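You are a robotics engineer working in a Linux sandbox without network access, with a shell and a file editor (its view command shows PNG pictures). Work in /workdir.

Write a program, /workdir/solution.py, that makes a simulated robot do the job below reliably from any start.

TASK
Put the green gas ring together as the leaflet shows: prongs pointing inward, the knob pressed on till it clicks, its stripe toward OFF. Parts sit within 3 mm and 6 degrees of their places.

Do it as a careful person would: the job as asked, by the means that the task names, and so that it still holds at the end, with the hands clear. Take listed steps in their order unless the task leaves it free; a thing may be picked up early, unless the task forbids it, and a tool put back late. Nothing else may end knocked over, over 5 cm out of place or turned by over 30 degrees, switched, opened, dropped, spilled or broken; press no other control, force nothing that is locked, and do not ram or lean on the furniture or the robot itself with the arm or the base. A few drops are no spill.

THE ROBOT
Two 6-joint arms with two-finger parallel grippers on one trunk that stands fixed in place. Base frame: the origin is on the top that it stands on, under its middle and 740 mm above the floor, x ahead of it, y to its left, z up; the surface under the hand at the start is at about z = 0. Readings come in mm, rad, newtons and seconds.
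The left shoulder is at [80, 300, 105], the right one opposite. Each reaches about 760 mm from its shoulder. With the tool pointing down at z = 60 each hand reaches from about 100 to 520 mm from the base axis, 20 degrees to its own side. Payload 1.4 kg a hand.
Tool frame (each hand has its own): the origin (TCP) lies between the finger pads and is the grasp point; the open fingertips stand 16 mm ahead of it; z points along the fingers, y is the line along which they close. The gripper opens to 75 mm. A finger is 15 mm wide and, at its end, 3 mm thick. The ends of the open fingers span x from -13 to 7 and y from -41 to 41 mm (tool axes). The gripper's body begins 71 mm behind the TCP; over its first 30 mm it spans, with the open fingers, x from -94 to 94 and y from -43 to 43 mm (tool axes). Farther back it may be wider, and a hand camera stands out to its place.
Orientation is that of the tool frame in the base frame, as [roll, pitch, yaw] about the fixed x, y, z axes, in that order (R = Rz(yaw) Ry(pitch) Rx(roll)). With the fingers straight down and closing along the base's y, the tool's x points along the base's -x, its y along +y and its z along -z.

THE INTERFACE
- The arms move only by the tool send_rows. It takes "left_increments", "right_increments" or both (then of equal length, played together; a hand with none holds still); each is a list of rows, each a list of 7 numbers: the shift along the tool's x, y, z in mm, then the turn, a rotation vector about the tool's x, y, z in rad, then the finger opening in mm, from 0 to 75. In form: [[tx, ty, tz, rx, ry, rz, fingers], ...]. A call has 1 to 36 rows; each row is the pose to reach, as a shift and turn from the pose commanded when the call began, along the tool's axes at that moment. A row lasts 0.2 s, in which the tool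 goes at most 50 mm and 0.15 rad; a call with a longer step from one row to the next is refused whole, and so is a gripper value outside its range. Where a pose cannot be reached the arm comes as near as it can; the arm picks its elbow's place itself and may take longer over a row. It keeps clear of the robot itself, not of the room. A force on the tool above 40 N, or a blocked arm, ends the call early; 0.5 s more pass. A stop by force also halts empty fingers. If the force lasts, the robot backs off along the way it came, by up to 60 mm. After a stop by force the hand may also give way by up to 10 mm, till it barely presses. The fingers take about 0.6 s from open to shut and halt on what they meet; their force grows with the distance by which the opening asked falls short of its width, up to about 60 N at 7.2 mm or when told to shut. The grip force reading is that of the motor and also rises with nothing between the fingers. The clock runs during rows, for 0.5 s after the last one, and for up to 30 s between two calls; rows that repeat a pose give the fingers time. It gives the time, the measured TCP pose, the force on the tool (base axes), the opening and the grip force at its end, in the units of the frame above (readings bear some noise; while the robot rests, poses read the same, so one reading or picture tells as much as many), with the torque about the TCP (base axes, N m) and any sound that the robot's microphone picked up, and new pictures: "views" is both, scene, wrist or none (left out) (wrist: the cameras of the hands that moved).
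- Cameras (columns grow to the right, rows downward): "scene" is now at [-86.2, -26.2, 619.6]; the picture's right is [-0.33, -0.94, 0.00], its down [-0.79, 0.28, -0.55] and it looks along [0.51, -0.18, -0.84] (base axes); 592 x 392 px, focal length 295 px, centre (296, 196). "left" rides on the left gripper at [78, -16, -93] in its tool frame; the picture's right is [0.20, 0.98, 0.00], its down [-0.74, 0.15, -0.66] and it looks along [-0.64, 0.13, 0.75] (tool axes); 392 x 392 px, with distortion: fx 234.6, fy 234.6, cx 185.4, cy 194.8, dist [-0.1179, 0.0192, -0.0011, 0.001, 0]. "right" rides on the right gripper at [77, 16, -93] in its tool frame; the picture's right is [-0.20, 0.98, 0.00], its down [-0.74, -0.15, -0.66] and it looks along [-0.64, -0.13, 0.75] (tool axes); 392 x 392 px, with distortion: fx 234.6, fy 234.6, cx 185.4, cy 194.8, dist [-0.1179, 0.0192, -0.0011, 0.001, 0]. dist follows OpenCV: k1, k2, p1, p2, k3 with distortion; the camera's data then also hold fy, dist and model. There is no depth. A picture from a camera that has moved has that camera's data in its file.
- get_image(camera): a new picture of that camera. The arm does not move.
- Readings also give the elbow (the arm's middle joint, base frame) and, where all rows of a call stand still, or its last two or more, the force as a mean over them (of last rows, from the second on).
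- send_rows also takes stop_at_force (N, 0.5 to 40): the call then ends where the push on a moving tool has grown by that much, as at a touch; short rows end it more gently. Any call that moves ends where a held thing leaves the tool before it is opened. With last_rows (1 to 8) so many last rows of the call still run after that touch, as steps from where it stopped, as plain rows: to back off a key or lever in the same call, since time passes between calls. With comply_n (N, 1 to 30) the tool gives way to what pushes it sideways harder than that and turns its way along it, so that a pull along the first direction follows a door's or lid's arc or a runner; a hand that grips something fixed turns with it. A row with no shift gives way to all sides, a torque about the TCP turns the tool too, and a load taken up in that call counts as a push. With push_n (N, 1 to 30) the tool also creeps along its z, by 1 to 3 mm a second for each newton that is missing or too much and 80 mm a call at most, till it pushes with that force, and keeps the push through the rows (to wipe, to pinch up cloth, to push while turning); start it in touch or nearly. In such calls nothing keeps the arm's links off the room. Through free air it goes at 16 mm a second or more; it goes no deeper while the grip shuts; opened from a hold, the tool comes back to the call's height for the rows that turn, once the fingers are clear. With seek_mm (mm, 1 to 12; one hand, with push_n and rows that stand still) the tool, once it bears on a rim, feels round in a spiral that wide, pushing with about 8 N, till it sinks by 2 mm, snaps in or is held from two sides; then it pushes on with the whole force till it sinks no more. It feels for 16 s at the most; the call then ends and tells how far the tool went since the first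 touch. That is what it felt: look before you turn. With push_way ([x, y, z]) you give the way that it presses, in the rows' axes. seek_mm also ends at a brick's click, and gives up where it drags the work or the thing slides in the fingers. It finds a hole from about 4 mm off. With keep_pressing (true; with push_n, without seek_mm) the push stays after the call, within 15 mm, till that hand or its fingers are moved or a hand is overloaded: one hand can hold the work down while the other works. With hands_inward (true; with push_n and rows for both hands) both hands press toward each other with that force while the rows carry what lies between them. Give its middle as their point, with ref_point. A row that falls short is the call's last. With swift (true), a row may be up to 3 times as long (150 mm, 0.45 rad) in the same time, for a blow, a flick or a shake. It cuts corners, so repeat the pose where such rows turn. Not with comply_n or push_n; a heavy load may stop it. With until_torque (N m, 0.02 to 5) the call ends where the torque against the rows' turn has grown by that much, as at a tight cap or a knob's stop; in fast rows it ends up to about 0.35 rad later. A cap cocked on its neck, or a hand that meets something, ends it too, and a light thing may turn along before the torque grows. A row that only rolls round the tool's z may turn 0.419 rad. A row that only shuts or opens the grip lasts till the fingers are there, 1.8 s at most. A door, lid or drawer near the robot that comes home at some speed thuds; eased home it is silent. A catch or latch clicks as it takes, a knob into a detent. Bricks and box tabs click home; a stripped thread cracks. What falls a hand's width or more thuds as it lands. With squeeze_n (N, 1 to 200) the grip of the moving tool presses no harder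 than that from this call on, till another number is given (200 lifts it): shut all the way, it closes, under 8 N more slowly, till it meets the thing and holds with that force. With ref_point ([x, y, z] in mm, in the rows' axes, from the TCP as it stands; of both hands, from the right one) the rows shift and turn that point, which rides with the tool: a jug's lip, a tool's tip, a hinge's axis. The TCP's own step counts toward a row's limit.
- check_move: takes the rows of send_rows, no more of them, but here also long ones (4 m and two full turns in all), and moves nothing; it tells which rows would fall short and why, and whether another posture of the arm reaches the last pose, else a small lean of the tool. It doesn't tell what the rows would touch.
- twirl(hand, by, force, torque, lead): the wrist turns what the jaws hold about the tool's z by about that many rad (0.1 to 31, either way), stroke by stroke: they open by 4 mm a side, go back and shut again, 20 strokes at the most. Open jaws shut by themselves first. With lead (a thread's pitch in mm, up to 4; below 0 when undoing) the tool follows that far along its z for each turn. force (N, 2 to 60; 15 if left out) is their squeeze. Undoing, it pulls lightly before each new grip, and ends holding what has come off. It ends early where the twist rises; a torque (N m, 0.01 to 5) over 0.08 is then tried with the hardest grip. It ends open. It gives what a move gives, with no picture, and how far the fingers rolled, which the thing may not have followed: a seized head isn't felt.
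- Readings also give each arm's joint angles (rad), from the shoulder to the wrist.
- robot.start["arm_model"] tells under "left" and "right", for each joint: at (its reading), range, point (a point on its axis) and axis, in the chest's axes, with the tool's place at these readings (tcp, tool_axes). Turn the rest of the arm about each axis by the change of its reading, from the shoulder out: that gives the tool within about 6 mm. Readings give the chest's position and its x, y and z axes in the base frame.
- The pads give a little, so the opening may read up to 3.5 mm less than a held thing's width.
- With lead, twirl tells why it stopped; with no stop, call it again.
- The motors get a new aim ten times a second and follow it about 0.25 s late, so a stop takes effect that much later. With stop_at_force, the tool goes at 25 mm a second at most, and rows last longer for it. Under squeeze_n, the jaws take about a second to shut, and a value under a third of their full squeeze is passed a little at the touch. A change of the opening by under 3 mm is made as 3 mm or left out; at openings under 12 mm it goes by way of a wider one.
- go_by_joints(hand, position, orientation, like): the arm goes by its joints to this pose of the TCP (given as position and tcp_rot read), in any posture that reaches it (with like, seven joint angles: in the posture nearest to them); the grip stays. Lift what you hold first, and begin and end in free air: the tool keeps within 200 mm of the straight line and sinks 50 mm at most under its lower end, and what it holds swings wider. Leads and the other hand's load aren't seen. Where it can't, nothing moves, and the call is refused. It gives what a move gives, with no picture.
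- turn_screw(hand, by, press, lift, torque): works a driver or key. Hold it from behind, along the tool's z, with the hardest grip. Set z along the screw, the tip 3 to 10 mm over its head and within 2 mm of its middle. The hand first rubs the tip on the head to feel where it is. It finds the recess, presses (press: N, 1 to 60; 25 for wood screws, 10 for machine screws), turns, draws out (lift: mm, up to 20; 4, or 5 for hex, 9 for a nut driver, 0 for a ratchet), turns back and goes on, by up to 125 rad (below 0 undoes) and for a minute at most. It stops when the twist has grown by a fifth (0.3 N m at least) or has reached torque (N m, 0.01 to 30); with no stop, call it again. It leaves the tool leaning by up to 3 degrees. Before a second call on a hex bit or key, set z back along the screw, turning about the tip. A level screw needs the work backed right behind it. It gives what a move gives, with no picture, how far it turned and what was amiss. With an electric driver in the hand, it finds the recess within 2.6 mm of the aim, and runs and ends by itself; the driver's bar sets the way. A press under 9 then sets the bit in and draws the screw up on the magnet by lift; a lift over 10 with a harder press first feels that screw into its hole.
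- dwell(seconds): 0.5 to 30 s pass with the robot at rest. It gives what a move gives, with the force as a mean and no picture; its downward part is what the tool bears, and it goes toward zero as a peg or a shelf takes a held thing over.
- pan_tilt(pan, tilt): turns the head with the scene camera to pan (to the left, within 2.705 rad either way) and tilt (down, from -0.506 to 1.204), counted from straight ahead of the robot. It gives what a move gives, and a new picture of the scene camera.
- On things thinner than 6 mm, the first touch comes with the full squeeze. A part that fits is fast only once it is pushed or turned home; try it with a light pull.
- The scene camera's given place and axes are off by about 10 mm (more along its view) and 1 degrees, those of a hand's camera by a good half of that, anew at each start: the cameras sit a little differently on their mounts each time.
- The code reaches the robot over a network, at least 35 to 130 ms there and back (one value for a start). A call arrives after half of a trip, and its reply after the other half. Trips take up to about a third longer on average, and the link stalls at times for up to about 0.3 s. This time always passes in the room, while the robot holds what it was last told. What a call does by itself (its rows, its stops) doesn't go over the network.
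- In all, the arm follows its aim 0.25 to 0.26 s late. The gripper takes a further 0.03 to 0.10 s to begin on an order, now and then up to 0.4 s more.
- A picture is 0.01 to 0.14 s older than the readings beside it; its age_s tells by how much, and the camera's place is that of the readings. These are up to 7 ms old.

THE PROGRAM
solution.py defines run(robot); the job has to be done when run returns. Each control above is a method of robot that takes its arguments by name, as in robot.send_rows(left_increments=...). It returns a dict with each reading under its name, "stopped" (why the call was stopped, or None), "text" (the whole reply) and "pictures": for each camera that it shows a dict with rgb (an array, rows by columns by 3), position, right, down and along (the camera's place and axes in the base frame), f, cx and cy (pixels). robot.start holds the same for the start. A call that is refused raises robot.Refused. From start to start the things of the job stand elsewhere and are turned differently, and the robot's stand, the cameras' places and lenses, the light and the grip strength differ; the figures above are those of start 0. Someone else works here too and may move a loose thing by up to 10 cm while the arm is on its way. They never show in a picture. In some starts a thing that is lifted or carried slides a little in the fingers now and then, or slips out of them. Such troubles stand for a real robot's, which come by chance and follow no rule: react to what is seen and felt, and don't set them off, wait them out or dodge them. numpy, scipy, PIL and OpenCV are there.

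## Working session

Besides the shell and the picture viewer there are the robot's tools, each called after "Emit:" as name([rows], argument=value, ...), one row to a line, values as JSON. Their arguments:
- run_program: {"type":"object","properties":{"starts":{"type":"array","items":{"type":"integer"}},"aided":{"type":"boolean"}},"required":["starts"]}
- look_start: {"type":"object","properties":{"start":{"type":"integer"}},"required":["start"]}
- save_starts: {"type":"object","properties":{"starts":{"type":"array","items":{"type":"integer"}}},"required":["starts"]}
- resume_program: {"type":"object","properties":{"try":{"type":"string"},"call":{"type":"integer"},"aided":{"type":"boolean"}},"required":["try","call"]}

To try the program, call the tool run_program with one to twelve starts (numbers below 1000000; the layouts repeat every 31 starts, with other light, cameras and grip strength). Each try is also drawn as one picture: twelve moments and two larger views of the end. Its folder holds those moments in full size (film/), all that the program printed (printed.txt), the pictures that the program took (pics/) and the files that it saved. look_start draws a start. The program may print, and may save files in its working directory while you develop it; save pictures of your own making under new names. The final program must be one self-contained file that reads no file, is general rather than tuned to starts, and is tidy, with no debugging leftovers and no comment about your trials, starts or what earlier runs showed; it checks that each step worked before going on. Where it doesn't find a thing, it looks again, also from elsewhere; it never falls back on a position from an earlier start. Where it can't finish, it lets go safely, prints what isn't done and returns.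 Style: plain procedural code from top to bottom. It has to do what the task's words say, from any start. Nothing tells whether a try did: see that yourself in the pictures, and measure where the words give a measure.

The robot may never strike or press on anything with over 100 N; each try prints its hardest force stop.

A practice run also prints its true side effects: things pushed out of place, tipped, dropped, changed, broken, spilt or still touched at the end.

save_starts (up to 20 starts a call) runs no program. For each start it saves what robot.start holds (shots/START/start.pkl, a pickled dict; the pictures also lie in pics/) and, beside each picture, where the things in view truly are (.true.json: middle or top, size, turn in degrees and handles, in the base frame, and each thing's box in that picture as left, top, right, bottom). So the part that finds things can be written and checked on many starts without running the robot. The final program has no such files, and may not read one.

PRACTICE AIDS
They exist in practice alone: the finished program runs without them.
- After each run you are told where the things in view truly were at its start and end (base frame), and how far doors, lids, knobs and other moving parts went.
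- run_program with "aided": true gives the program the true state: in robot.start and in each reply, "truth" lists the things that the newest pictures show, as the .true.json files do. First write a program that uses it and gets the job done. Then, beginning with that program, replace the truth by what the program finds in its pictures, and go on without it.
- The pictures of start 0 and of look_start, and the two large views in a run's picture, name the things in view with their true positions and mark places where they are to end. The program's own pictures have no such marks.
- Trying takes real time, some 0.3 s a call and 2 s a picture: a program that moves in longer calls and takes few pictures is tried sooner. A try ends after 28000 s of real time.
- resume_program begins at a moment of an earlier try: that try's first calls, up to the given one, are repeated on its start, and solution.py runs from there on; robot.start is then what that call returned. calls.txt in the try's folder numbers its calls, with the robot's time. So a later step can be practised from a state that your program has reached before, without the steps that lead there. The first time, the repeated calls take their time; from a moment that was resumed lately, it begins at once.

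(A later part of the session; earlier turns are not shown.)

```bash
cd /workdir; cat src/j_plan.py src/k_a_prong.py src/m_run.py
```

```text
# ---------------------------------------------------------------------------
# The kit, and the choice of hand, grip and halfway stops
# ---------------------------------------------------------------------------

PRONG_THICKNESS, LIGHT_PUSH = 6, 6
TILTS = (0, 8, 16, 23, 29, 34, 39, -10, -19, -27, -34)


def grips(tips, width, opening, turns=(0,), tilts=TILTS, x=0, cost=0, frame=np.eye(4)):
    """Tool poses in a part's frame: the fingertips that high, the tool tilted about the line along which they close."""
    return [dict(pose=frame @ pose([x, 0, tips + 6 * np.cos(tilt) + 7 * abs(np.sin(tilt))], rz(turn) @ ry(-tilt) @ DOWN)
                 @ pose([0, 0, -10]), width=width, opening=opening, cost=cost + 3 * tilt ** 2)
            for turn in np.multiply(turns, DEG) for tilt in np.multiply(tilts, DEG)]


def kind(shape, grips, clear, entry, seats, round=True, push=LIGHT_PUSH):
    """clear: the rise that frees the open fingers; entry: how deep the part goes into its seat; push: the force for that."""
    return dict(shape=shape, grips=grips, clear=clear, entry=entry, seats=seats, round=round, push=push)


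KINDS = {
    "dish": kind(dish_shape(), grips(0, 3, 26, (0, 180), frame=pose([0, 60.6, 6], rx(-14 * DEG))), 24, 17,
                 [pose([0, 0, 56.8])]),
    "head": kind(head_shape(), grips(5, 54, 74) + grips(5, 54, 64, cost=1), 33, 12.5, [pose([0, 0, 61.5])]),
    "ring": kind(ring_shape(), grips(3, 54, 74) + grips(3, 54, 64, cost=1), 22, 6, [pose([0, 0, 86.5])]),
    "cap": kind(cap_shape(), grips(3, 57, 75) + grips(3, 57, 66, cost=1), 24, 6.7, [pose([0, 0, 93.7])]),
    "prong": kind(prong_shape(), grips(46, PRONG_THICKNESS, 30, (0, 180), TILTS + (46, 53), x=1)
                  + grips(50, 62, 75, (90, -90), x=20.1, cost=12), 30, 14,
                  [T @ pose([0, 0, 56.5], rz(np.pi)) for T in SOCKETS], False, 13),
    "knob": kind(knob_shape(), grips(12.5, 10.4, 32, (0, 180)) + grips(14.5, 10.4, 32, (0, 180), (45, 49))
                 + grips(2, 33.6, 52, range(0, 360, 20), TILTS + (44,), cost=2.5), 30, 8.5,
                 [pose([SPINDLE_X, 0, 59.5])], False, 30),
}
BASES = {"stove": stove_shape(), "rack": rack_shape(), "leaflet": leaflet_shape()}

PRONGS = [f"prong {k}" for k in range(4)]
ORDER = ["dish", "head", "ring", "cap", *PRONGS, "knob"]

things = {}


def note(name, T, on=None):
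    """Records where a thing is: T is in the frame of the stove or rack that it is on, else in the base frame."""
    things[name] = dict(pose=T, on=on)
    now["last place"][name] = where(name)[:3, 3] * [1, 1, 0]
    for each in [name] + [n for n in things if things[n]["on"] == name]:
        low, high = bounds(shape_of(each))
        pad = [0, 5, 0] if each.startswith("prong") else 0
        obstacles[each] = box(where(each), low - pad, high + pad)


def forget(name):
    now["amiss"].discard(name)
    things.pop(name, None)
    obstacles.pop(name, None)


def kind_of(name):
    return KINDS[name.split()[0]]


def shape_of(name):
    return BASES[name] if name in BASES else kind_of(name)["shape"]


def radius_of(name):
    return bounds(shape_of(name))[1][1]


def in_room(site):
    return where(site["on"]) @ site["pose"] if site["on"] else site["pose"]


def where(name):
    return in_room(things[name])


def on_stove(name):
    return name in things and things[name]["on"] == "stove"


def seated(name):
    return on_stove(name) and name not in now["amiss"]


def loaded(base, but=None):
    """The shape of the stove or rack with all that is on it."""
    return joined([BASES[base]] + [moved(shape_of(n), t["pose"]) for n, t in things.items() if t["on"] == base and n != but],
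                  mix=BASES[base]["mix"])


def rise_at(name, site):
    return max(kind_of(name)["clear"], kind_of(name)["entry"] + 10 if site["on"] else 0)


def stances(hand, name, site, grips, caution=1.0):
    """For each grip, the (cost, turn of the part) pairs with which the hand can take or leave a part at a site."""
    T, rise = in_room(site), pose(rise_at(name, site) * UP)
    boxes = [b for n, b in obstacles.items() if n != name]
    beside = [b for n, b in obstacles.items() if n not in (name, "table", site["on"])
              and not (site["on"] and n in things and things[n]["on"] == site["on"])]
    turns = np.arange(0, 360, 12) * DEG if kind_of(name)["round"] else [0.0]
    if name == "dish" and site["on"]:
        turns = [turn for turn in turns if abs(wrap(4 * turn)) < 100 * DEG]
    result, least = [], 0.005 + 0.007 * caution
    for grip in grips:
        balls, tips = gripper_balls(hand, grip["opening"]), tip_balls(grip["opening"])
        result.append([])
        for turn in turns:
            hold = T @ pose(R=rz(turn)) @ grip["pose"]
            q = joints_for(hand, hold)
            if leeway(q) < least or leeway(above := joints_for(hand, rise @ hold)) < least:
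                continue
            fold = min(fold_gap(hand, q, grip["opening"]), fold_gap(hand, above, grip["opening"])) + 9 - 6 * caution
            gap = min(arm_gaps(hand, q, balls, boxes).min(), gaps(apply(hold, tips[:, :3]), tips[:, 3], beside).min())
            if gap > 1 + 3 * caution and fold > 1:
                strain = 0.04 / min(leeway(q), leeway(above))
                result[-1].append((1.5 * strain + strain ** 3 + 8 / gap + 20 / fold + 0.05 * q[5] ** 2, turn))
        result[-1].sort()
    return result


def grip_cost(hand, grip):
    return 5 + grip["cost"] + 2 * sum(h == hand and g is grip for h, g in now["failed grips"])


def legs(name, source, target):
    """The ways to carry a part between two sites, each given by its stances for both hands; cheap ones first."""
    found = [dict(cost=cost + leaves[0][0] + grip_cost(hand, grip), hand=hand, grip=grip, turn=turn, last_turn=leaves[0][1])
             for hand in SIDE for grip, takes, leaves in zip(kind_of(name)["grips"], source[hand], target[hand])
             if leaves for cost, turn in takes]
    return sorted(found, key=lambda leg: leg["cost"])


def all_stances(name, site):
    return {hand: stances(hand, name, site, kind_of(name)["grips"]) for hand in SIDE}


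def leg_costs(name, options):
    """What the cheapest leg costs between each two sites, which are given by their stances."""
    best = np.array([[found[0][0] if found else np.inf for hand in SIDE for found in option[hand]] for option in options])
    return (best[:, None] + best + [grip_cost(hand, grip) for hand in SIDE for grip in kind_of(name)["grips"]]).min(2)


def bare_sites(name, middle):
    """Places among the kit, near a point, where a part can be set down, to be taken again with another hand or grip."""
    boxes = [b for n, b in obstacles.items() if n not in (name, "table")] + [PEDESTAL[hand][0] for hand in SIDE]
    bare = cv2.convexHull(np.vstack(room["kit"])[:, :2].astype(np.float32))
    chosen = []
    for p in sorted(grid_round(middle, 450, 30) + 10 * UP, key=lambda p: norm(p - middle)):
        if (len(chosen) < 8 and all(norm(p - c) > 80 for c in chosen) and gaps(p[None], radius_of(name) + 30, boxes).min() > 0
                and cv2.pointPolygonTest(bare, tuple(p[:2]), True) > radius_of(name)):
            chosen.append(p)
    yaws = [0] if kind_of(name)["round"] else np.arange(0, 360, 60) * DEG
    return [dict(pose=flat(p[0], p[1], yaw), on=None) for p in chosen for yaw in yaws]


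def plan_part(name):
    """The part, the next site on its way to its seat, and the legs that lead there."""
    seat = min(kind_of(name)["seats"], key=lambda T: norm((where("stove") @ T - where(name))[:3, 3]))
    sites = [things[name], dict(pose=seat, on="stove")]
    options = [all_stances(name, site) for site in sites]
    if leg_costs(name, options)[0, 1] > 13 and name not in PRONGS:
        sites += bare_sites(name, (where(name) + in_room(sites[1]))[:3, 3] / 2)
        options += [all_stances(name, site) for site in sites[2:]]
    costs, toward = dijkstra(leg_costs(name, options), indices=1, return_predecessors=True)
    if np.isinf(costs[0]):
        raise Setback(f"the {name} is out of reach")
    return name, sites[toward[0]], legs(name, options[0], options[toward[0]])


def free_sites():
    """The sockets of the stove and the slots of the rack that no prong stands in."""
    sites = [dict(pose=T, on="stove") for T in KINDS["prong"]["seats"]] + [dict(pose=T, on="rack") for T in SLOTS]
    return [site for site in sites if site["on"] in things
            and all(norm((in_room(site) - where(name))[:3, 3]) > 20 for name in PRONGS if name in obstacles)]


def plan_prong():
    """The same for the prongs, which may stop at any free slot or socket; the socket that is hardest to serve comes first."""
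    standing, free = [name for name in PRONGS if name in obstacles], free_sites()
    options = [all_stances(name, things[name]) for name in standing] + [all_stances("prong", site) for site in free]
    waiting = [i for i, name in enumerate(standing) if not seated(name)]
    steps = leg_costs("prong", options)
    steps[:, [i for i, name in enumerate(standing) if seated(name)]] -= 3
    costs, before, _ = dijkstra(steps, indices=waiting, return_predecessors=True, min_only=True)
    ends = [i for i, site in enumerate(free, len(standing)) if site["on"] == "stove" and costs[i] < np.inf]
    if not ends:
        raise Setback("the prongs are out of reach")
    end = max(ends, key=lambda i: costs[i])
    while before[end] >= len(standing):
        end = before[end]
    return standing[before[end]], free[end - len(standing)], legs("prong", options[before[end]], options[end])


# ---------------------------------------------------------------------------
# How a prong sits in the fingers. The camera sees it edge on, where only its corners show how far it has slid
# ---------------------------------------------------------------------------

PAD = np.array([1.0, 52.0])
SLID, STRAYED, PITCHED = np.meshgrid(np.arange(-3, 22.1, 0.5), np.arange(-4, 4.1, 0.5), np.arange(-6, 6.1, 0.5) * DEG, indexing="ij")
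SLIDES = SLID[:, 0, 0]
CORNER_WEIGHTS = (3.5, 3.5, 1.5, 2, 2, 1.5, 1.5)
CORNER_X, CORNER_Z = np.meshgrid(np.arange(-10, 10.1, 0.5), np.arange(-28, 9.1, 0.5), indexing="ij")


def bell(*deviations):
    return np.exp(-0.5 * sum(d * d for d in deviations))


def corner_map(shot, T, slid, k, rim):
    """The log odds that corner k of the prong at T (camera frame) is shifted by CORNER_X and CORNER_Z; None if it is hidden.

    A corner shows as a step in brightness across the prong's thickness, with even iron on its inner side.
    """
    corner, lowered = PRONG_OUTLINE[k], T @ pose(-slid * UP)
    eye = inv(lowered)[[0, 2], 3]
    ends = [PRONG_OUTLINE[(k + s) % 7] for s in (-1, 1)
            if unit(eye - corner) @ (s * unit(PRONG_OUTLINE[(k + s) % 7] - corner)[::-1] * [1, -1]) > 0.08]
    across = np.linspace(-2, 2, 5)
    across = across[~hidden(apply(lowered, [(corner[0], y, corner[1]) for y in across]), apply(lowered, shape_of("prong")["triangles"]))]
    if not ends or len(across) < 2:
        return None
    x, z = corner[0] + CORNER_X, corner[1] + CORNER_Z
    if corner[1] == 0:
        x, z = x + 0.6 * np.sign(corner[0]) * np.clip(rim - z, -1, 1), np.maximum(z, rim)
    X = apply(T, np.stack(np.broadcast_arrays(x[..., None], across, z[..., None]), -1)).reshape(-1, 3)
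    seen = np.float32(~hidden(X, shot["fingers"]) & in_picture(shot, X)).reshape(-1, len(across))
    uv, ways = project(shot, X), [np.diff(project(shot, apply(lowered, [(p[0], 0, p[1]) for p in (corner, end)])), axis=0) for end in ends]

    def profile(way, pixels):
        colours = sample(shot["smooth"], uv[:, None] + unit(way) * pixels[:, None]).reshape(*seen.shape, len(pixels), 3)
        return (colours * seen[..., None, None]).sum(1) / np.maximum(seen.sum(1), 1)[:, None, None]

    inside = np.array([profile(way, np.linspace(1.6, np.clip(norm(way[0]) - 1.2, 1.7, 7), 5)) for way in ways])
    tone = np.log((inside.mean((0, 2)) + 4) / (shot["iron"] + 4))
    over = profile(max(ways, key=norm), np.arange(-2.25, 2.3, 0.75))
    steps = ((over[:, 2:] - over[:, :-2]) ** 2).sum(2)
    merit = (bell(np.maximum(tone.mean(1) - 0.3, 0) / 0.15, (tone[:, 2] - tone[:, 0]) / 0.15)
             * steps[:, 2] / (steps[:, 2] + 4 * inside.var(2).sum(2).mean(0) + 100) * steps[:, 2] / (steps.max(1) + 1e-6))
    merit = gaussian_filter(maximum_filter(merit.reshape(x.shape), (1, 2)), 0.7)
    return np.minimum(seen.sum(1) / 3, 1).reshape(x.shape) * np.log((0.1 + merit) / 0.3)


def slide_evidence(shot, T, slid, rim):
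    """The log odds that a picture gives to each way of sitting in the fingers."""
    fingers = moved(fingers_shape(shot["opening"]), inv(mount(shot["hand"])))
    smooth = cv2.GaussianBlur(shot["rgb"].astype(np.float32), (0, 0), 0.5)
    on_fingers = above_gripper() & ~widened(np.uint8(~covered(shot, fingers, np.eye(4), 0)), 3)
    shot = dict(shot, free=above_gripper(), fingers=fingers["triangles"], smooth=smooth, iron=np.median(smooth[on_fingers], axis=0))
    total = np.zeros(SLID.shape)
    for k, (x, z) in enumerate(PRONG_OUTLINE - PAD):
        if (odds := corner_map(shot, T, slid, k, rim)) is not None:
            cells = [2 * (STRAYED + z * PITCHED - CORNER_X.min()), 2 * (-SLID - x * PITCHED - CORNER_Z.min())]
            total += CORNER_WEIGHTS[k] * map_coordinates(odds, cells, order=1, mode="nearest")
    return total


def begin_prong(held):
    held.update(gripped=held["pose"], slid=0.0, chances=bell(SLIDES + 0.5), evidence=None, looks=0, presses=0)


def square_up(shot, held, mm, degrees):
    """Fits the prong's faces, which tell how it lies across the pads."""
    guess = inv(mount(shot["hand"])) @ held["pose"]
    fit = locate(shot, held["shape"], guess, spread(0.01, mm, 0.01, degrees, 0.01, 1.5 * degrees), tries=2)
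    if fit and fit["share"] > 0.35:
        held["gripped"] = nudge(held["gripped"], adjoint(inv(held["gripped"]) @ held["pose"]) @ twist_to(guess, fit["pose"]))


def follow_prong(shot, held, seat, pressed):
    """Updates where the prong sits in the fingers, over a seat (camera frame) on which it may just have been pressed."""
    square_up(shot, held, *((1.0, 1.0) if held["looks"] < 2 else (0.4, 0.4)))
    T = inv(mount(shot["hand"])) @ held["gripped"]
    height = (inv(seat) @ T)[2, 3]
    evidence = slide_evidence(shot, T, held["slid"], SOCKET_DEPTH - height)
    held["looks"] += 1
    held["presses"] += pressed
    loosened = np.maximum(SLID, 0) + 3 * min(held["presses"], 3)
    usual = bell(STRAYED / (0.5 + 0.05 * loosened), PITCHED / (0.5 + 0.09 * loosened) / DEG)
    usual /= usual.sum((1, 2), keepdims=True)
    before = gaussian_filter(held["chances"] / held["chances"].sum(), 0.6)
    further = np.cumsum(before) / np.cumsum(before).sum()
    chances = (before + (0.2 if held["looks"] < 3 else 0.04) * further) * (usual * np.exp(evidence)).sum((1, 2))
    if pressed:
        foot = height - SLIDES
        chances *= 0.01 + bell((foot + 0.5) / 1.8) + bell((foot - SOCKET_DEPTH + 1) / 1.8) + 0.2 * ((foot > 0) & (foot < SOCKET_DEPTH))
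    near = bell((SLIDES - SLIDES[gaussian_filter(chances, 2).argmax()]) / 2.5) * chances
    slid = near @ SLIDES / near.sum()
    if held["evidence"] is not None and abs(slid - held["slid"]) < 2 and not pressed:
        evidence = (evidence + held["evidence"]) / 2
    weights = bell((SLID - slid) / 0.7) * usual * np.exp(evidence)
    strayed, pitched = (np.average(values, weights=weights) for values in (STRAYED, PITCHED))
    shift = pose([PAD[0] + strayed, 0, PAD[1] - slid], ry(pitched)) @ pose([-PAD[0], 0, -PAD[1]])
    held.update(pose=held["gripped"] @ shift, slid=slid, chances=chances, evidence=evidence,
                sure=chances[np.abs(SLIDES - slid) < 3].sum() > 0.9 * chances.sum())
    trace("   prong", slid, shift[0, 3], pitched / DEG, held["sure"], height - slid)


# ---------------------------------------------------------------------------
# The job
# ---------------------------------------------------------------------------

MOST_SETBACKS, MOST_SECONDS = 14, 2700


def begin(robot):
    now.clear()
    now.update({"robot": robot, "reading": robot.start, "aim": {}, "held": {}, "calibrated": set(), "setbacks": 0,
                "opening": {hand: 75.0 for hand in SIDE}, "sag": {hand: np.zeros(6) for hand in SIDE},
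                "lost": {"stove", "leaflet", "rack", *LOOKS}, "last place": {}, "searched": set(), "looks": 0,
                "failed grips": [], "leg": None, "amiss": set(), "snaps": 0})
    begin_belief()
    begin_room()
    things.clear()
    things.update({name: dict(pose=slot, on="rack") for name, slot in zip(PRONGS, SLOTS)})
    for hand in SIDE:
        take_aim(hand)
        with suppress(Setback):
            rest(hand, folded_posture(joints(hand)[0]))


def fetch(name, site, choices):
    """Picks up a part, if it is still where it was; else only learns where it is."""
    for hand in {leg["hand"] for leg in choices[:1]} - now["calibrated"]:
        park(other(hand))
        return calibrate(hand)
    leg, before = approach(name, site, choices), where(name)
    see_thing(snap(leg["hand"]), name, 5)
    if norm((where(name) - before)[:3, 3]) < 15:
        trace("LEG", name, leg["hand"], leg["cost"], round(-np.arcsin(leg['grip']['pose'][2,0])/DEG), leg['grip']['width'], site['on'], site['pose'][:2,3].round())
        now["leg"] = leg
        take(name, leg, site)


def deliver(hand):
    """Puts the held part at its site or, where that has failed, back where it came from, to be taken anew."""
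    held = now["held"][hand]
    site = held["sites"][held["tries"] % 2]
    held["tries"] += 1
    put(hand, site)
    now["leg"] = None
    if site["on"] and held["name"] != "knob":
        check_placed(held["name"], snap(hand))


def final_check():
    """Looks once more at the parts that lie loose on top."""
    shot = look_at(apply(where("stove"), [0, 0, 90]), 220)
    for name in ("cap", *PRONGS):
        check_placed(name, shot)
    trace("knob", shot and see_placed(shot, "knob", things["knob"]) and "")


def step():
    """Does the next thing that is needed. True when the job is done."""
    unsought = [name for name in ("rack", *LOOKS) if name in now["lost"] - now["searched"]]
    fallen = [name for name in PRONGS if name in now["lost"]]
    name = next((name for name in ORDER if not seated(name)), None)
    if "stove" in now["lost"]:
        find_stove()
    elif "leaflet" in now["lost"]:
        measure_leaflet()
    elif unsought:
        now["searched"].add(unsought[0])
        find(unsought[0])
    elif now["held"]:
        deliver(*now["held"])
    elif name is None:
        final_check()
        return True
    elif name in PRONGS and "rack" in now["lost"]:
        find("rack")
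    elif fallen:
        find_prong(fallen[0])
    elif name in now["lost"]:
        find(name)
    elif now["amiss"]:
        fetch(*plan_part(min(now["amiss"])))
    else:
        fetch(*(plan_prong() if name in PRONGS else plan_part(name)))
    return False


def lose(name):
    now["lost"].add(name)
    now["searched"].discard(name)
    if name in ORDER and name in things:
        now["last place"][name] = where(name)[:3, 3] * [1, 1, 0]
        forget(name)


def recover(setback):
    """Notes what is lost and gets the hands up and clear."""
    if now["leg"]:
        now["failed grips"].append((now["leg"]["hand"], now["leg"]["grip"]))
    if isinstance(setback, Lost):
        lose(setback.name)
    for hand in SIDE:
        if hand in now["held"] and not holding(hand):
            held = now["held"].pop(hand)
            now["last place"][held["name"]] = (tool(hand) @ held["pose"])[:3, 3] * [1, 1, 0]
            lose(held["name"])
        if hand not in now["held"] and now["opening"][hand] == 0:
            set_fingers(hand, min(reading(hand, "gripper_width") + 14, 75))
        if tool(hand)[2, 3] < 150:
            lift(hand)


def work():
    """Goes step by step till the job is done, and tries again after a setback."""
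    while now["setbacks"] < MOST_SETBACKS and now["reading"]["time_s"] < MOST_SECONDS:
        try:
            if step():
                return
        except Setback as setback:
            trace("SETBACK", setback)
            now["setbacks"] += 1
            with suppress(Setback):
                recover(setback)
    raise Hopeless("too much went wrong")


def set_aside(hand):
    """Leaves the held part where it came from or, failing that, on a bare place of the table."""
    held = now["held"][hand]
    with suppress(Setback):
        return put(hand, held["sites"][1])
    for site in bare_sites(held["name"], tool(hand)[:3, 3]):
        with suppress(Setback):
            if hand in now["held"]:
                put(hand, site)


def run(robot):
    begin(robot)
    try:
        work()
    except Hopeless as reason:
        print(f"Giving up: {reason}.")
    for hand in SIDE:
        if hand in now["held"]:
            set_aside(hand)
        with suppress(Setback):
            if not park(hand):
                lift(hand)
    todo = [name for name in ORDER if not seated(name)]
    print("Not done: " + ", ".join(todo) if todo else "The gas ring is put together.")
```

```bash
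cd /workdir; cat src/h_move.py src/g_room.py src/d_shapes.py
```

```text
# ---------------------------------------------------------------------------
# Moving
# ---------------------------------------------------------------------------

OUTWARD = -1.15

now = {}


class Setback(Exception):
    """A step did not go as it should."""


class Lost(Setback):
    """A thing is not where it was."""

    def __init__(self, name):
        super().__init__(f"lost sight of the {name}")
        self.name = name


class Hopeless(Exception):
    """The job cannot be finished."""


def call(control, **arguments):
    """Uses one of the robot's controls and keeps its reply as the newest reading."""
    try:
        now["reading"] = getattr(now["robot"], control)(**arguments)
    except now["robot"].Refused as refusal:
        raise Setback(f"{control} was refused: {refusal}") from None
    now["snaps"] += "snap" in str(now["reading"].get("heard"))
    return now["reading"]


def reading(hand, name):
    return now["reading"][f"{hand}_{name}"]


def measured(hand):
    return pose(reading(hand, "position"), Rotation.from_euler("xyz", reading(hand, "tcp_rot")).as_matrix())


def joints(hand):
    return inverse(hand, measured(hand))


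def tool(hand):
    return true_tool(hand, joints(hand))


def aim_for(hand, T):
    """The reading at which the tool truly is at T."""
    return forward(hand, joints_for(hand, T))


def take_aim(hand):
    """Makes the commanded pose a known one: that where the tool is."""
    now["aim"][hand] = measured(hand)
    with suppress(Setback):
        call("go_by_joints", hand=hand, position=list(map(float, reading(hand, "position"))),
             orientation=list(map(float, reading(hand, "tcp_rot"))))


def rows_to(hand, aims):
    rows, last = [], np.zeros(3)
    for T in aims:
        twist = twist_to(now["aim"][hand], T)
        last = min(twist[3:], twist[3:] - 2 * np.pi * unit(twist[3:]), key=lambda turn: norm(turn - last))
        rows.append([*map(float, twist[:3]), *map(float, last), now["opening"][hand]])
    return {f"{hand}_increments": rows}


def in_reach(hand, aims):
    """Asks the robot whether it can go through these poses without meeting itself."""
    some = [aims[int(i)] for i in np.linspace(0, len(aims) - 1, min(len(aims), 36)).round()]
    try:
        now["why"] = now["robot"].check_move(**rows_to(hand, some))["text"]
        return "every row is in reach" in now["why"]
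    except now["robot"].Refused as e:
        now["why"] = str(e)
        return False


def move(hand, aims):
    """Plays poses as rows."""
    while aims:
        count = next((i for i, T in enumerate(aims[:36]) if norm(twist_to(now["aim"][hand], T)[3:]) > 2), 36)
        part, aims = aims[:count], aims[count:]
        reply = call("send_rows", **rows_to(hand, part))
        now["aim"][hand] = part[-1]
        if reply["stopped"] or "out of reach" in reply["text"]:
            take_aim(hand)
            if reply["stopped"]:
                raise Setback(f"the {hand} arm was stopped: {reply['stopped']}")
            return


def line(A, B, mm=12.0):
    twist = twist_to(A, B)
    count = int(max(norm(twist[:3]) / mm, norm(twist[3:]) / 0.08)) + 1
    return [nudge(A, twist * (i + 1) / count) for i in range(count)]


def set_fingers(hand, opening):
    now["opening"][hand] = float(opening)
    move(hand, [now["aim"][hand]] * 4)


def joint_steps(hand, postures, mm=30.0):
    """Postures along straight lines in joint space, near enough together to be rows."""
    steps = [postures[0]]
    for a, b in zip(postures, postures[1:]):
        tools = [forward(hand, q) for q in np.linspace(a, b, 7)]
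        twists = np.array([twist_to(A, B) for A, B in zip(tools, tools[1:])])
        count = int(6 * max(norm(twists[:, :3]).max() / mm, norm(twists[:, 3:]).max() / 0.125)) + 1
        steps += list(np.linspace(a, b, count + 1)[1:])
    return steps


def raised(hand, q, mm):
    """The tool that much higher: straight up, or swung up from the shoulder where the wrist cannot follow."""
    T = forward(hand, q)
    higher = inverse(hand, pose(mm * UP) @ T)
    return higher if leeway(higher) > 0.03 else q - np.array([0, mm / max(norm((T[:3, 3] - foot(hand))[:2]), 200), 0, 0, 0, 0])


def high_posture(turn, roll=0.0):
    return np.array([turn, -0.1, 1.6, 1.3, np.pi / 2, roll])


def folded_posture(turn, roll=0.0):
    return np.array([turn, -0.6, 1.97, 1.5, np.pi / 2, roll])


def travel_boxes():
    """The obstacles and the layer in which loose things lie."""
    return [*obstacles.values(), box(np.eye(4), [-2000, -2000, -100], [2000, 2000, 45])]


def span(hand):
    return max(reading(hand, "gripper_width"), now["opening"][hand])


def carried_balls(hand):
    balls = [gripper_balls(hand, span(hand)), tip_balls(span(hand))]
    if hand in now["held"]:
        balls.append(shape_balls(now["held"][hand]["shape"], now["held"][hand]["pose"]))
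    return np.vstack(balls)


def ways(hand, goal):
    """Ways to a posture that keep 20 mm from everything, or gain that gap as they leave their ends; short ones first."""
    start, balls, boxes = inverse(hand, now["aim"][hand]), carried_balls(hand), travel_boxes()

    def detours(q):
        up = raised(hand, q, 40)
        return [[], [up], [raised(hand, q, 90)], [up, high_posture(q[0], q[5])], [up, high_posture(0.6 * q[0], q[5])],
                [raised(hand, q, 60), high_posture(q[0])], [up, folded_posture(q[0])], [folded_posture(q[0])]]

    candidates = [[start, *out, *back[::-1], goal] for out in detours(start) for back in detours(goal)]
    for postures in sorted(candidates, key=lambda c: (np.abs(np.diff(c, axis=0)) @ [1, 1, 1, 0.5, 0.5, 0.3]).sum()):
        if any(leeway(q) < 0.01 for q in postures[1:]):
            continue
        steps = joint_steps(hand, postures)
        aims = [forward(hand, q) for q in steps]
        gone = np.r_[0, np.cumsum(norm(np.diff([T[:3, 3] for T in aims], axis=0)))][:, None]
        found = np.array([np.r_[arm_gaps(hand, q, balls, boxes), fold_gap(hand, q, span(hand)) + 20] for q in steps])
        if (found + 2 > np.minimum(20, np.minimum(found[0] + 0.15 * gone, found[-1] + 0.15 * (gone[-1] - gone)))).all():
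            yield aims[1:]


def can_stand(hand, *poses):
    """Asks the robot whether the tool could come down through these poses."""
    postures = [joints_for(hand, T) for T in poses]
    start = inverse(hand, now["aim"][hand])
    steps = joint_steps(hand, [start, high_posture(start[0], start[5]), high_posture(postures[0][0], postures[0][5]), *postures])
    return in_reach(hand, [forward(hand, q) for q in steps])


def travel(hand, goal, then=()):
    """Goes to a posture, if there is a way and the poses that are to follow are in reach too."""
    for aims, _ in zip(ways(hand, goal), range(3)):
        if in_reach(hand, aims) and (not then or in_reach(hand, aims[::3] + aims[-1:] + list(then))):
            move(hand, line(now["aim"][hand], aims[0], 15)[:-1] + aims + aims[-1:])
            return True
    return False


def rest(hand, goal):
    return np.abs(inverse(hand, now["aim"][hand]) - goal).max() < 0.03 or travel(hand, goal)


def park(hand):
    """Takes the arm out of the other one's way: high up and outward where there is room for that, else folded."""
    upright = [np.array([turn, 0, 1.0, 1.5, np.pi / 2, 0]) for turn in (OUTWARD, -2.2)]
    roomy = [q for q in upright if arm_gaps(hand, q, carried_balls(hand), travel_boxes()).min() > 40]
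    return any(rest(hand, q) for q in [*roomy[:1], folded_posture(OUTWARD)])


def lift(hand):
    q = inverse(hand, now["aim"][hand])
    aims = [forward(hand, p) for p in joint_steps(hand, [q, raised(hand, q, 15), raised(hand, q, 35)], 5)[1:]]
    if in_reach(hand, aims):
        move(hand, aims)


def snap(hand):
    shot = dict(now["robot"].get_image(camera=hand)["pictures"][hand], hand=hand, joints=joints(hand),
                opening=reading(hand, "gripper_width"))
    return dict(shot, free=beside_fingers(shot))


def without_load(shot):
    """The same picture with the pixels of the held part left out."""
    held = now["held"].get(shot["hand"])
    if held is None:
        return shot
    return dict(shot, free=shot["free"] & ~covered(shot, held["shape"], inv(mount(shot["hand"])) @ held["pose"]))


def viewpoints(hand, point, distance, seed=0):
    """Postures from which the hand's camera has a point in its clear upper half, good ones first."""
    rng, ray = np.random.default_rng(seed), unit(np.array([0, -0.33, 1]))
    balls, boxes, rated = carried_balls(hand), travel_boxes(), []
    for _ in range(400):
        lean, far = rng.uniform(-0.5, 0.5), distance * rng.uniform(0.9, 1.6)
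        R = rot([*rng.normal(0, 0.15, 2), 0]) @ rz(rng.uniform(-np.pi, np.pi)) @ ry(lean) @ DOWN
        q = joints_for(hand, pose(point - R @ apply(mount(hand), far * ray), R))
        glare = max(0.5 - np.arccos(-UP @ R @ mount(hand)[:3, :3] @ ray), 0)
        if leeway(q) > 0.06 and arm_gaps(hand, q, balls, boxes)[:-1].min() > 25 and fold_gap(hand, q, span(hand)) > 10:
            rated.append((far / distance + 0.5 * max(-lean, 0) + glare, q))
    return [q for _, q in sorted(rated, key=lambda r: r[0])]


# ---------------------------------------------------------------------------
# What the arms must keep clear of: boxes by name
# ---------------------------------------------------------------------------

obstacles, room = {}, {}


def box(T, low, high):
    return inv(T @ pose(np.add(low, high) / 2)), np.subtract(high, low) / 2


def bounds(shape):
    corners = shape["triangles"].reshape(-1, 3)
    return corners.min(0), corners.max(0)


def begin_room():
    obstacles.clear()
    room.clear()
    room["kit"] = []
    obstacles["table"] = box(np.eye(4), [-2000, -2000, -100], [2000, 2000, 0])
    obstacles["mast"] = box(pose([-30, 0, 0]), [-90, -50, 0], [50, 50, 700])
    for hand in SIDE:
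        obstacles[hand] = box(flat(*foot(hand)[:2]), [-36, -40, 0], [36, 40, 140])


def leaning_box(T, right, left):
    """A leaflet and its stand, from the pose of its lower edge."""
    return box(T @ pose(R=ry(LEAFLET_LEAN)), [0, right, -50], [130, left, 297])


def fence(frame, back, right, left):
    """Puts up the wall, and keeps the arms high beside the kit, where other things and their leaflets stand."""
    obstacles["wall"] = box(frame, [back + 150, -3000, 0], [back + 900, 3000, 1500])
    for side, edge in (("right side", right), ("left side", left)):
        s = np.sign(edge)
        for layer, start, height in (("low", 45, 55), ("tall", 150, 140)):
            obstacles[side, layer] = box(frame @ pose([0, edge + s * (start + 500), 0]), [-900, -500, 0], [900, 500, height])
        sheet = leaning_box(frame @ pose([50, s * (max(abs(edge) + 30, 430) + 230), 0]), -230, 230)
        obstacles.pop((side, "leaflet"), None)
        if gaps(np.array([foot(hand) for hand in SIDE]), 150, [sheet])[0] > 0:
            obstacles[side, "leaflet"] = sheet


def gripper_balls(hand, opening):
    """The gripper's body, the camera on its stalk and the fingers but for their tips, as rows of x, y, z and radius."""
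    balls = [(x, y, z, 2) for x in np.linspace(-92, 10, 5) for y in np.linspace(-43, 43, 5) for z in (-73, -101)]
    balls += [(85, -18 * SIDE[hand], -103, 22), (45, -12 * SIDE[hand], -130, 20), (-CRANK, 0, -125, 45)]
    for z, front, back, outer, _ in FINGER[:3]:
        for s in (-1, 1):
            balls += [(front, s * (opening / 2 + outer), z, 0), ((front + back) / 2, s * (opening + outer) / 2, z, 2),
                      (back, s * (opening / 2 + 3), z, 2)]
    return np.array(balls)


def tip_balls(opening):
    return np.array([(0, s * (opening / 2 + 1), 12, 5) for s in (-1, 1)])


def shape_balls(shape, T):
    points = apply(T, shape["edges"][::max(1, len(shape["edges"]) // 60), :3])
    return np.c_[points, np.zeros(len(points))]


def gaps(points, radii, boxes):
    """How far the nearest of these balls is from each box."""
    frames, halves = np.array([b[0] for b in boxes]), np.array([b[1] for b in boxes])
    outside = np.abs(points @ frames[:, :3, :3].transpose(0, 2, 1) + frames[:, None, :3, 3]) - halves[:, None]
    return (norm(np.maximum(outside, 0)) + np.minimum(outside.max(2), 0) - radii).min(1)


def arm_gaps(hand, q, balls, boxes):
    """The gaps of the forearm, the wrist and of balls that ride with the tool, at these readings."""
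    (_, elbow, wrist, roller), T = links(hand, q + belief["mean"][OFFSETS[hand]])
    points = np.vstack([apply(T, balls[:, :3]), np.linspace(elbow, wrist, 5), roller])
    return gaps(points, np.r_[balls[:, 3], [45] * 6], boxes)


def fold_gap(hand, q, opening):
    """How far the gripper is from where the robot would stop it for its own upper arm and pedestal."""
    (shoulder, elbow, _, _), T = links(hand, q)
    balls = np.array([(82, -19 * SIDE[hand], -119, 39), (-43, 0, -156, 54), (-26, 0, -80, 66)]
                     + [(x, s * (opening / 2 + y), z, r) for s in (-1, 1)
                        for x, y, z, r in ((1, 16, -60, 36), (-43, -10, -63, 62), (-1, 1, -6, 35))])
    points, along = apply(T, balls[:, :3]), unit(elbow - shoulder)
    nearest = shoulder + np.clip((points - shoulder) @ along, 0, UPPER_ARM)[:, None] * along
    return min((norm(points - nearest) - balls[:, 3]).min() - 22, gaps(points, balls[:, 3], PEDESTAL[hand]).min())


PEDESTAL = {hand: [box(flat(*foot(hand)[:2]), [-x, -y, 0], [x, y, z]) for x, y, z in ((14, 80, 54), (17, 17, 135))]
            for hand in SIDE}
FINGER = [(-62, 7, -72, 26, 4), (-47, 7, -62, 22.6, 3.2), (-11, 7, -28.7, 7.5, 0.85), (16, 7, -5.2, 2.8, 0)]


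def fingers_shape(opening):
    """Each row of FINGER is a section: z, front x, back x, and the outer and inner y from the pad."""
    loops = [[(front, inner, z), (front, outer, z), (back, min(outer, inner + 3), z), (back, inner, z)]
             for z, front, back, outer, inner in FINGER]
    loops = np.array(loops + [[(0, 1.5, 16)] * 4]) + [0, opening / 2, 0]
    return joined([loft(side, [-1] * 4, [0, 0.5, 1, 1, 0]) for side in (loops, loops[:, ::-1] * [1, -1, 1])],
                  mix=GREY, plain=True)


GREY = (0.33, 0.34, 0.33)
PLATE_TOP, SOCKET_DEPTH, SPINDLE_X, LEAFLET_LEAN = 57.4, 14.1, -112.4, 0.468
SOCKETS = [pose(R=rz(a * DEG)) @ pose([88.3, 0, 0]) for a in (45, -45, 135, -135)]


def stove_shape():
    plate = loft([oblong(-143.1, 103, 103, z, 14.8, 5) for z in (8, PLATE_TOP)] + [level(np.zeros((24, 2)), PLATE_TOP)],
                 [0, 0], [0, 0.5, 0], 4)
    socket = loft([oblong(-15.2, 15.2, 7, PLATE_TOP, 2.5, 2), oblong(-15.2, 15.2, 7, 70.7, 2.5, 2),
                   oblong(-11.7, 11.7, 3.43, 70.7, 0.3, 2), oblong(-11.7, 11.7, 3.43, PLATE_TOP, 0.3, 2)],
                  [0, 0, -1], [0, 0.3, 1, 0])
    collar = turned([(20, PLATE_TOP, 0, 0), (20, 74, 0.3, 0), (12.8, 74, 1, -1), (12.8, PLATE_TOP, 0, 0)])
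    boss = turned([(8.3, PLATE_TOP, 0, 0), (8.3, 60.4, 0.5, 0), (0, 60.4, 0, 0)], 24)
    spindle = turned([(2.93, 60.4, 1, -1), (2.93, 68.9, 1, -1), (0, 68.9, 0, 0)], 16)
    return joined([plate, collar, moved(joined([boss, spindle]), pose([SPINDLE_X, 0, 0]))]
                  + [moved(socket, T) for T in SOCKETS], mix=(0.1, 0.3, 0.6))


def dish_shape():
    return joined([turned([(60.3, 0, 0.5, -1), (66, 16.5, 1, -1), (62.5, 19, 0.5, -1), (58.85, 3.2, 0.3, -1),
                           (20.2, 0.8, 1, -1), (20.2, 0, 1, -1)], 64)], mix=(1, 0, 0))


def head_shape():
    return joined([turned([(12.3, 0, 0.3, 0), (12.3, 14.1, 0, 0), (27, 14.1, 0.5, 0), (27, 25, 1, 0), (18.1, 25, 0.5, 0),
                           (18.1, 31, 0.5, 0), (15.2, 31, 1, -1), (8.8, 20, 0.3, -2), (8.8, 0, 0, 0)])], mix=GREY)


def ring_shape():
    return joined([turned([(27, 0, 1, -1), (27, 13.4, 1, -1), (18.7, 13.4, 1, -1), (18.7, 0, 1, -1)])],
                  mix=(-0.5, -0.5, 1), plain=True)


def cap_shape():
    return joined([turned([(18, 0, 0.3, -1), (18, 6.7, 0, -1), (28.5, 6.7, 1, -1), (28.5, 14.7, 1, -1),
                           (26.2, 17, 1, -1), (0, 17, 0, -1)])], mix=GREY)


def knob_shape():
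    """The white stripe lies on the +x half of the fin. Disc and fin have rounded upper edges."""
    rounding = [(1 - np.cos(a), 1 - np.sin(a)) for a in np.linspace(0, np.pi / 2, 4)]
    disc = turned([(16.8, 0, 1, -1)] + [(16.8 - 1.5 * a, 11.2 - 1.5 * b, 1, -1) for a, b in rounding] + [(0, 11.2, 0, -1)], 32)
    sections = [(0, 11.2)] + [(1.8 * a, 26.9 - 1.8 * b) for a, b in rounding]
    fin = loft([oblong(inset - 16.4, 16.4 - inset, 5.2 - inset, z, 1.9 - inset, 3) for inset, z in sections]
               + [oblong(1.7, 14.7, 1.5, 26.9, 0.01, 3), level(np.tile([8.2, 0], (16, 1)), 26.9)],
               [-1] * 5 + [1], [0, 1, 1, 1, 1, 1.5, 0], 1.5)
    return joined([disc, fin], mix=GREY)


PRONG_OUTLINE = np.array([(-10.8, 0), (10.8, 0), (10.8, 55), (51.1, 63.8), (51.1, 68), (-4.6, 68), (-10.8, 57.8)])


def prong_shape():
    """The leg stands on the origin and the arm points along +x."""
    spine = np.array([(0, 8), (0, 8), (2, 60), (47, 66), (47, 66), (2, 60), (2, 60)])
    plate = loft([level(spine, -2.95), level(PRONG_OUTLINE, -2.95), level(PRONG_OUTLINE, 2.95), level(spine, 2.95)],
                 [-1, -1, -1], [0, 1, 1, 0])
    return joined([moved(plate, pose(R=rx(np.pi / 2)))], mix=(1, 0, 0))


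SLOT_PITCH = 40
SLOTS = [pose([0, k * SLOT_PITCH, 10]) for k in (1.5, 0.5, -0.5, -1.5)]


def rack_shape():
    board = loft([oblong(-33.4, 33.4, 77.1, z) for z in (0, 8.8)] + [level(np.zeros((8, 2)), 8.8)], [0, 0], [0.3, 0.5, 0], 3)
    holder = loft([oblong(-16.2, 16.2, 8.6, z, 2.5, 2) for z in (-1.2, 14)]
                  + [oblong(-12, 12, 4, z, 0.3, 2) for z in (14, 0)], [0, 0, -1], [0, 0.2, 0.2, 0])
    return joined([board] + [moved(holder, T) for T in SLOTS], mix=(1, 0, 0))


def leaflet_shape():
    """The sheet's lower edge lies on the y axis, and the sheet leans toward +x."""
    sheet = loft([oblong(0, 297, 210, 0), oblong(0, 297, 210, 0.5), level(np.tile([150, 0], (8, 1)), 0.5)], [0, 0], [0, 1, 0], 8)
    return joined([moved(sheet, pose(R=ry(LEAFLET_LEAN - np.pi / 2)))], mix=GREY)
```

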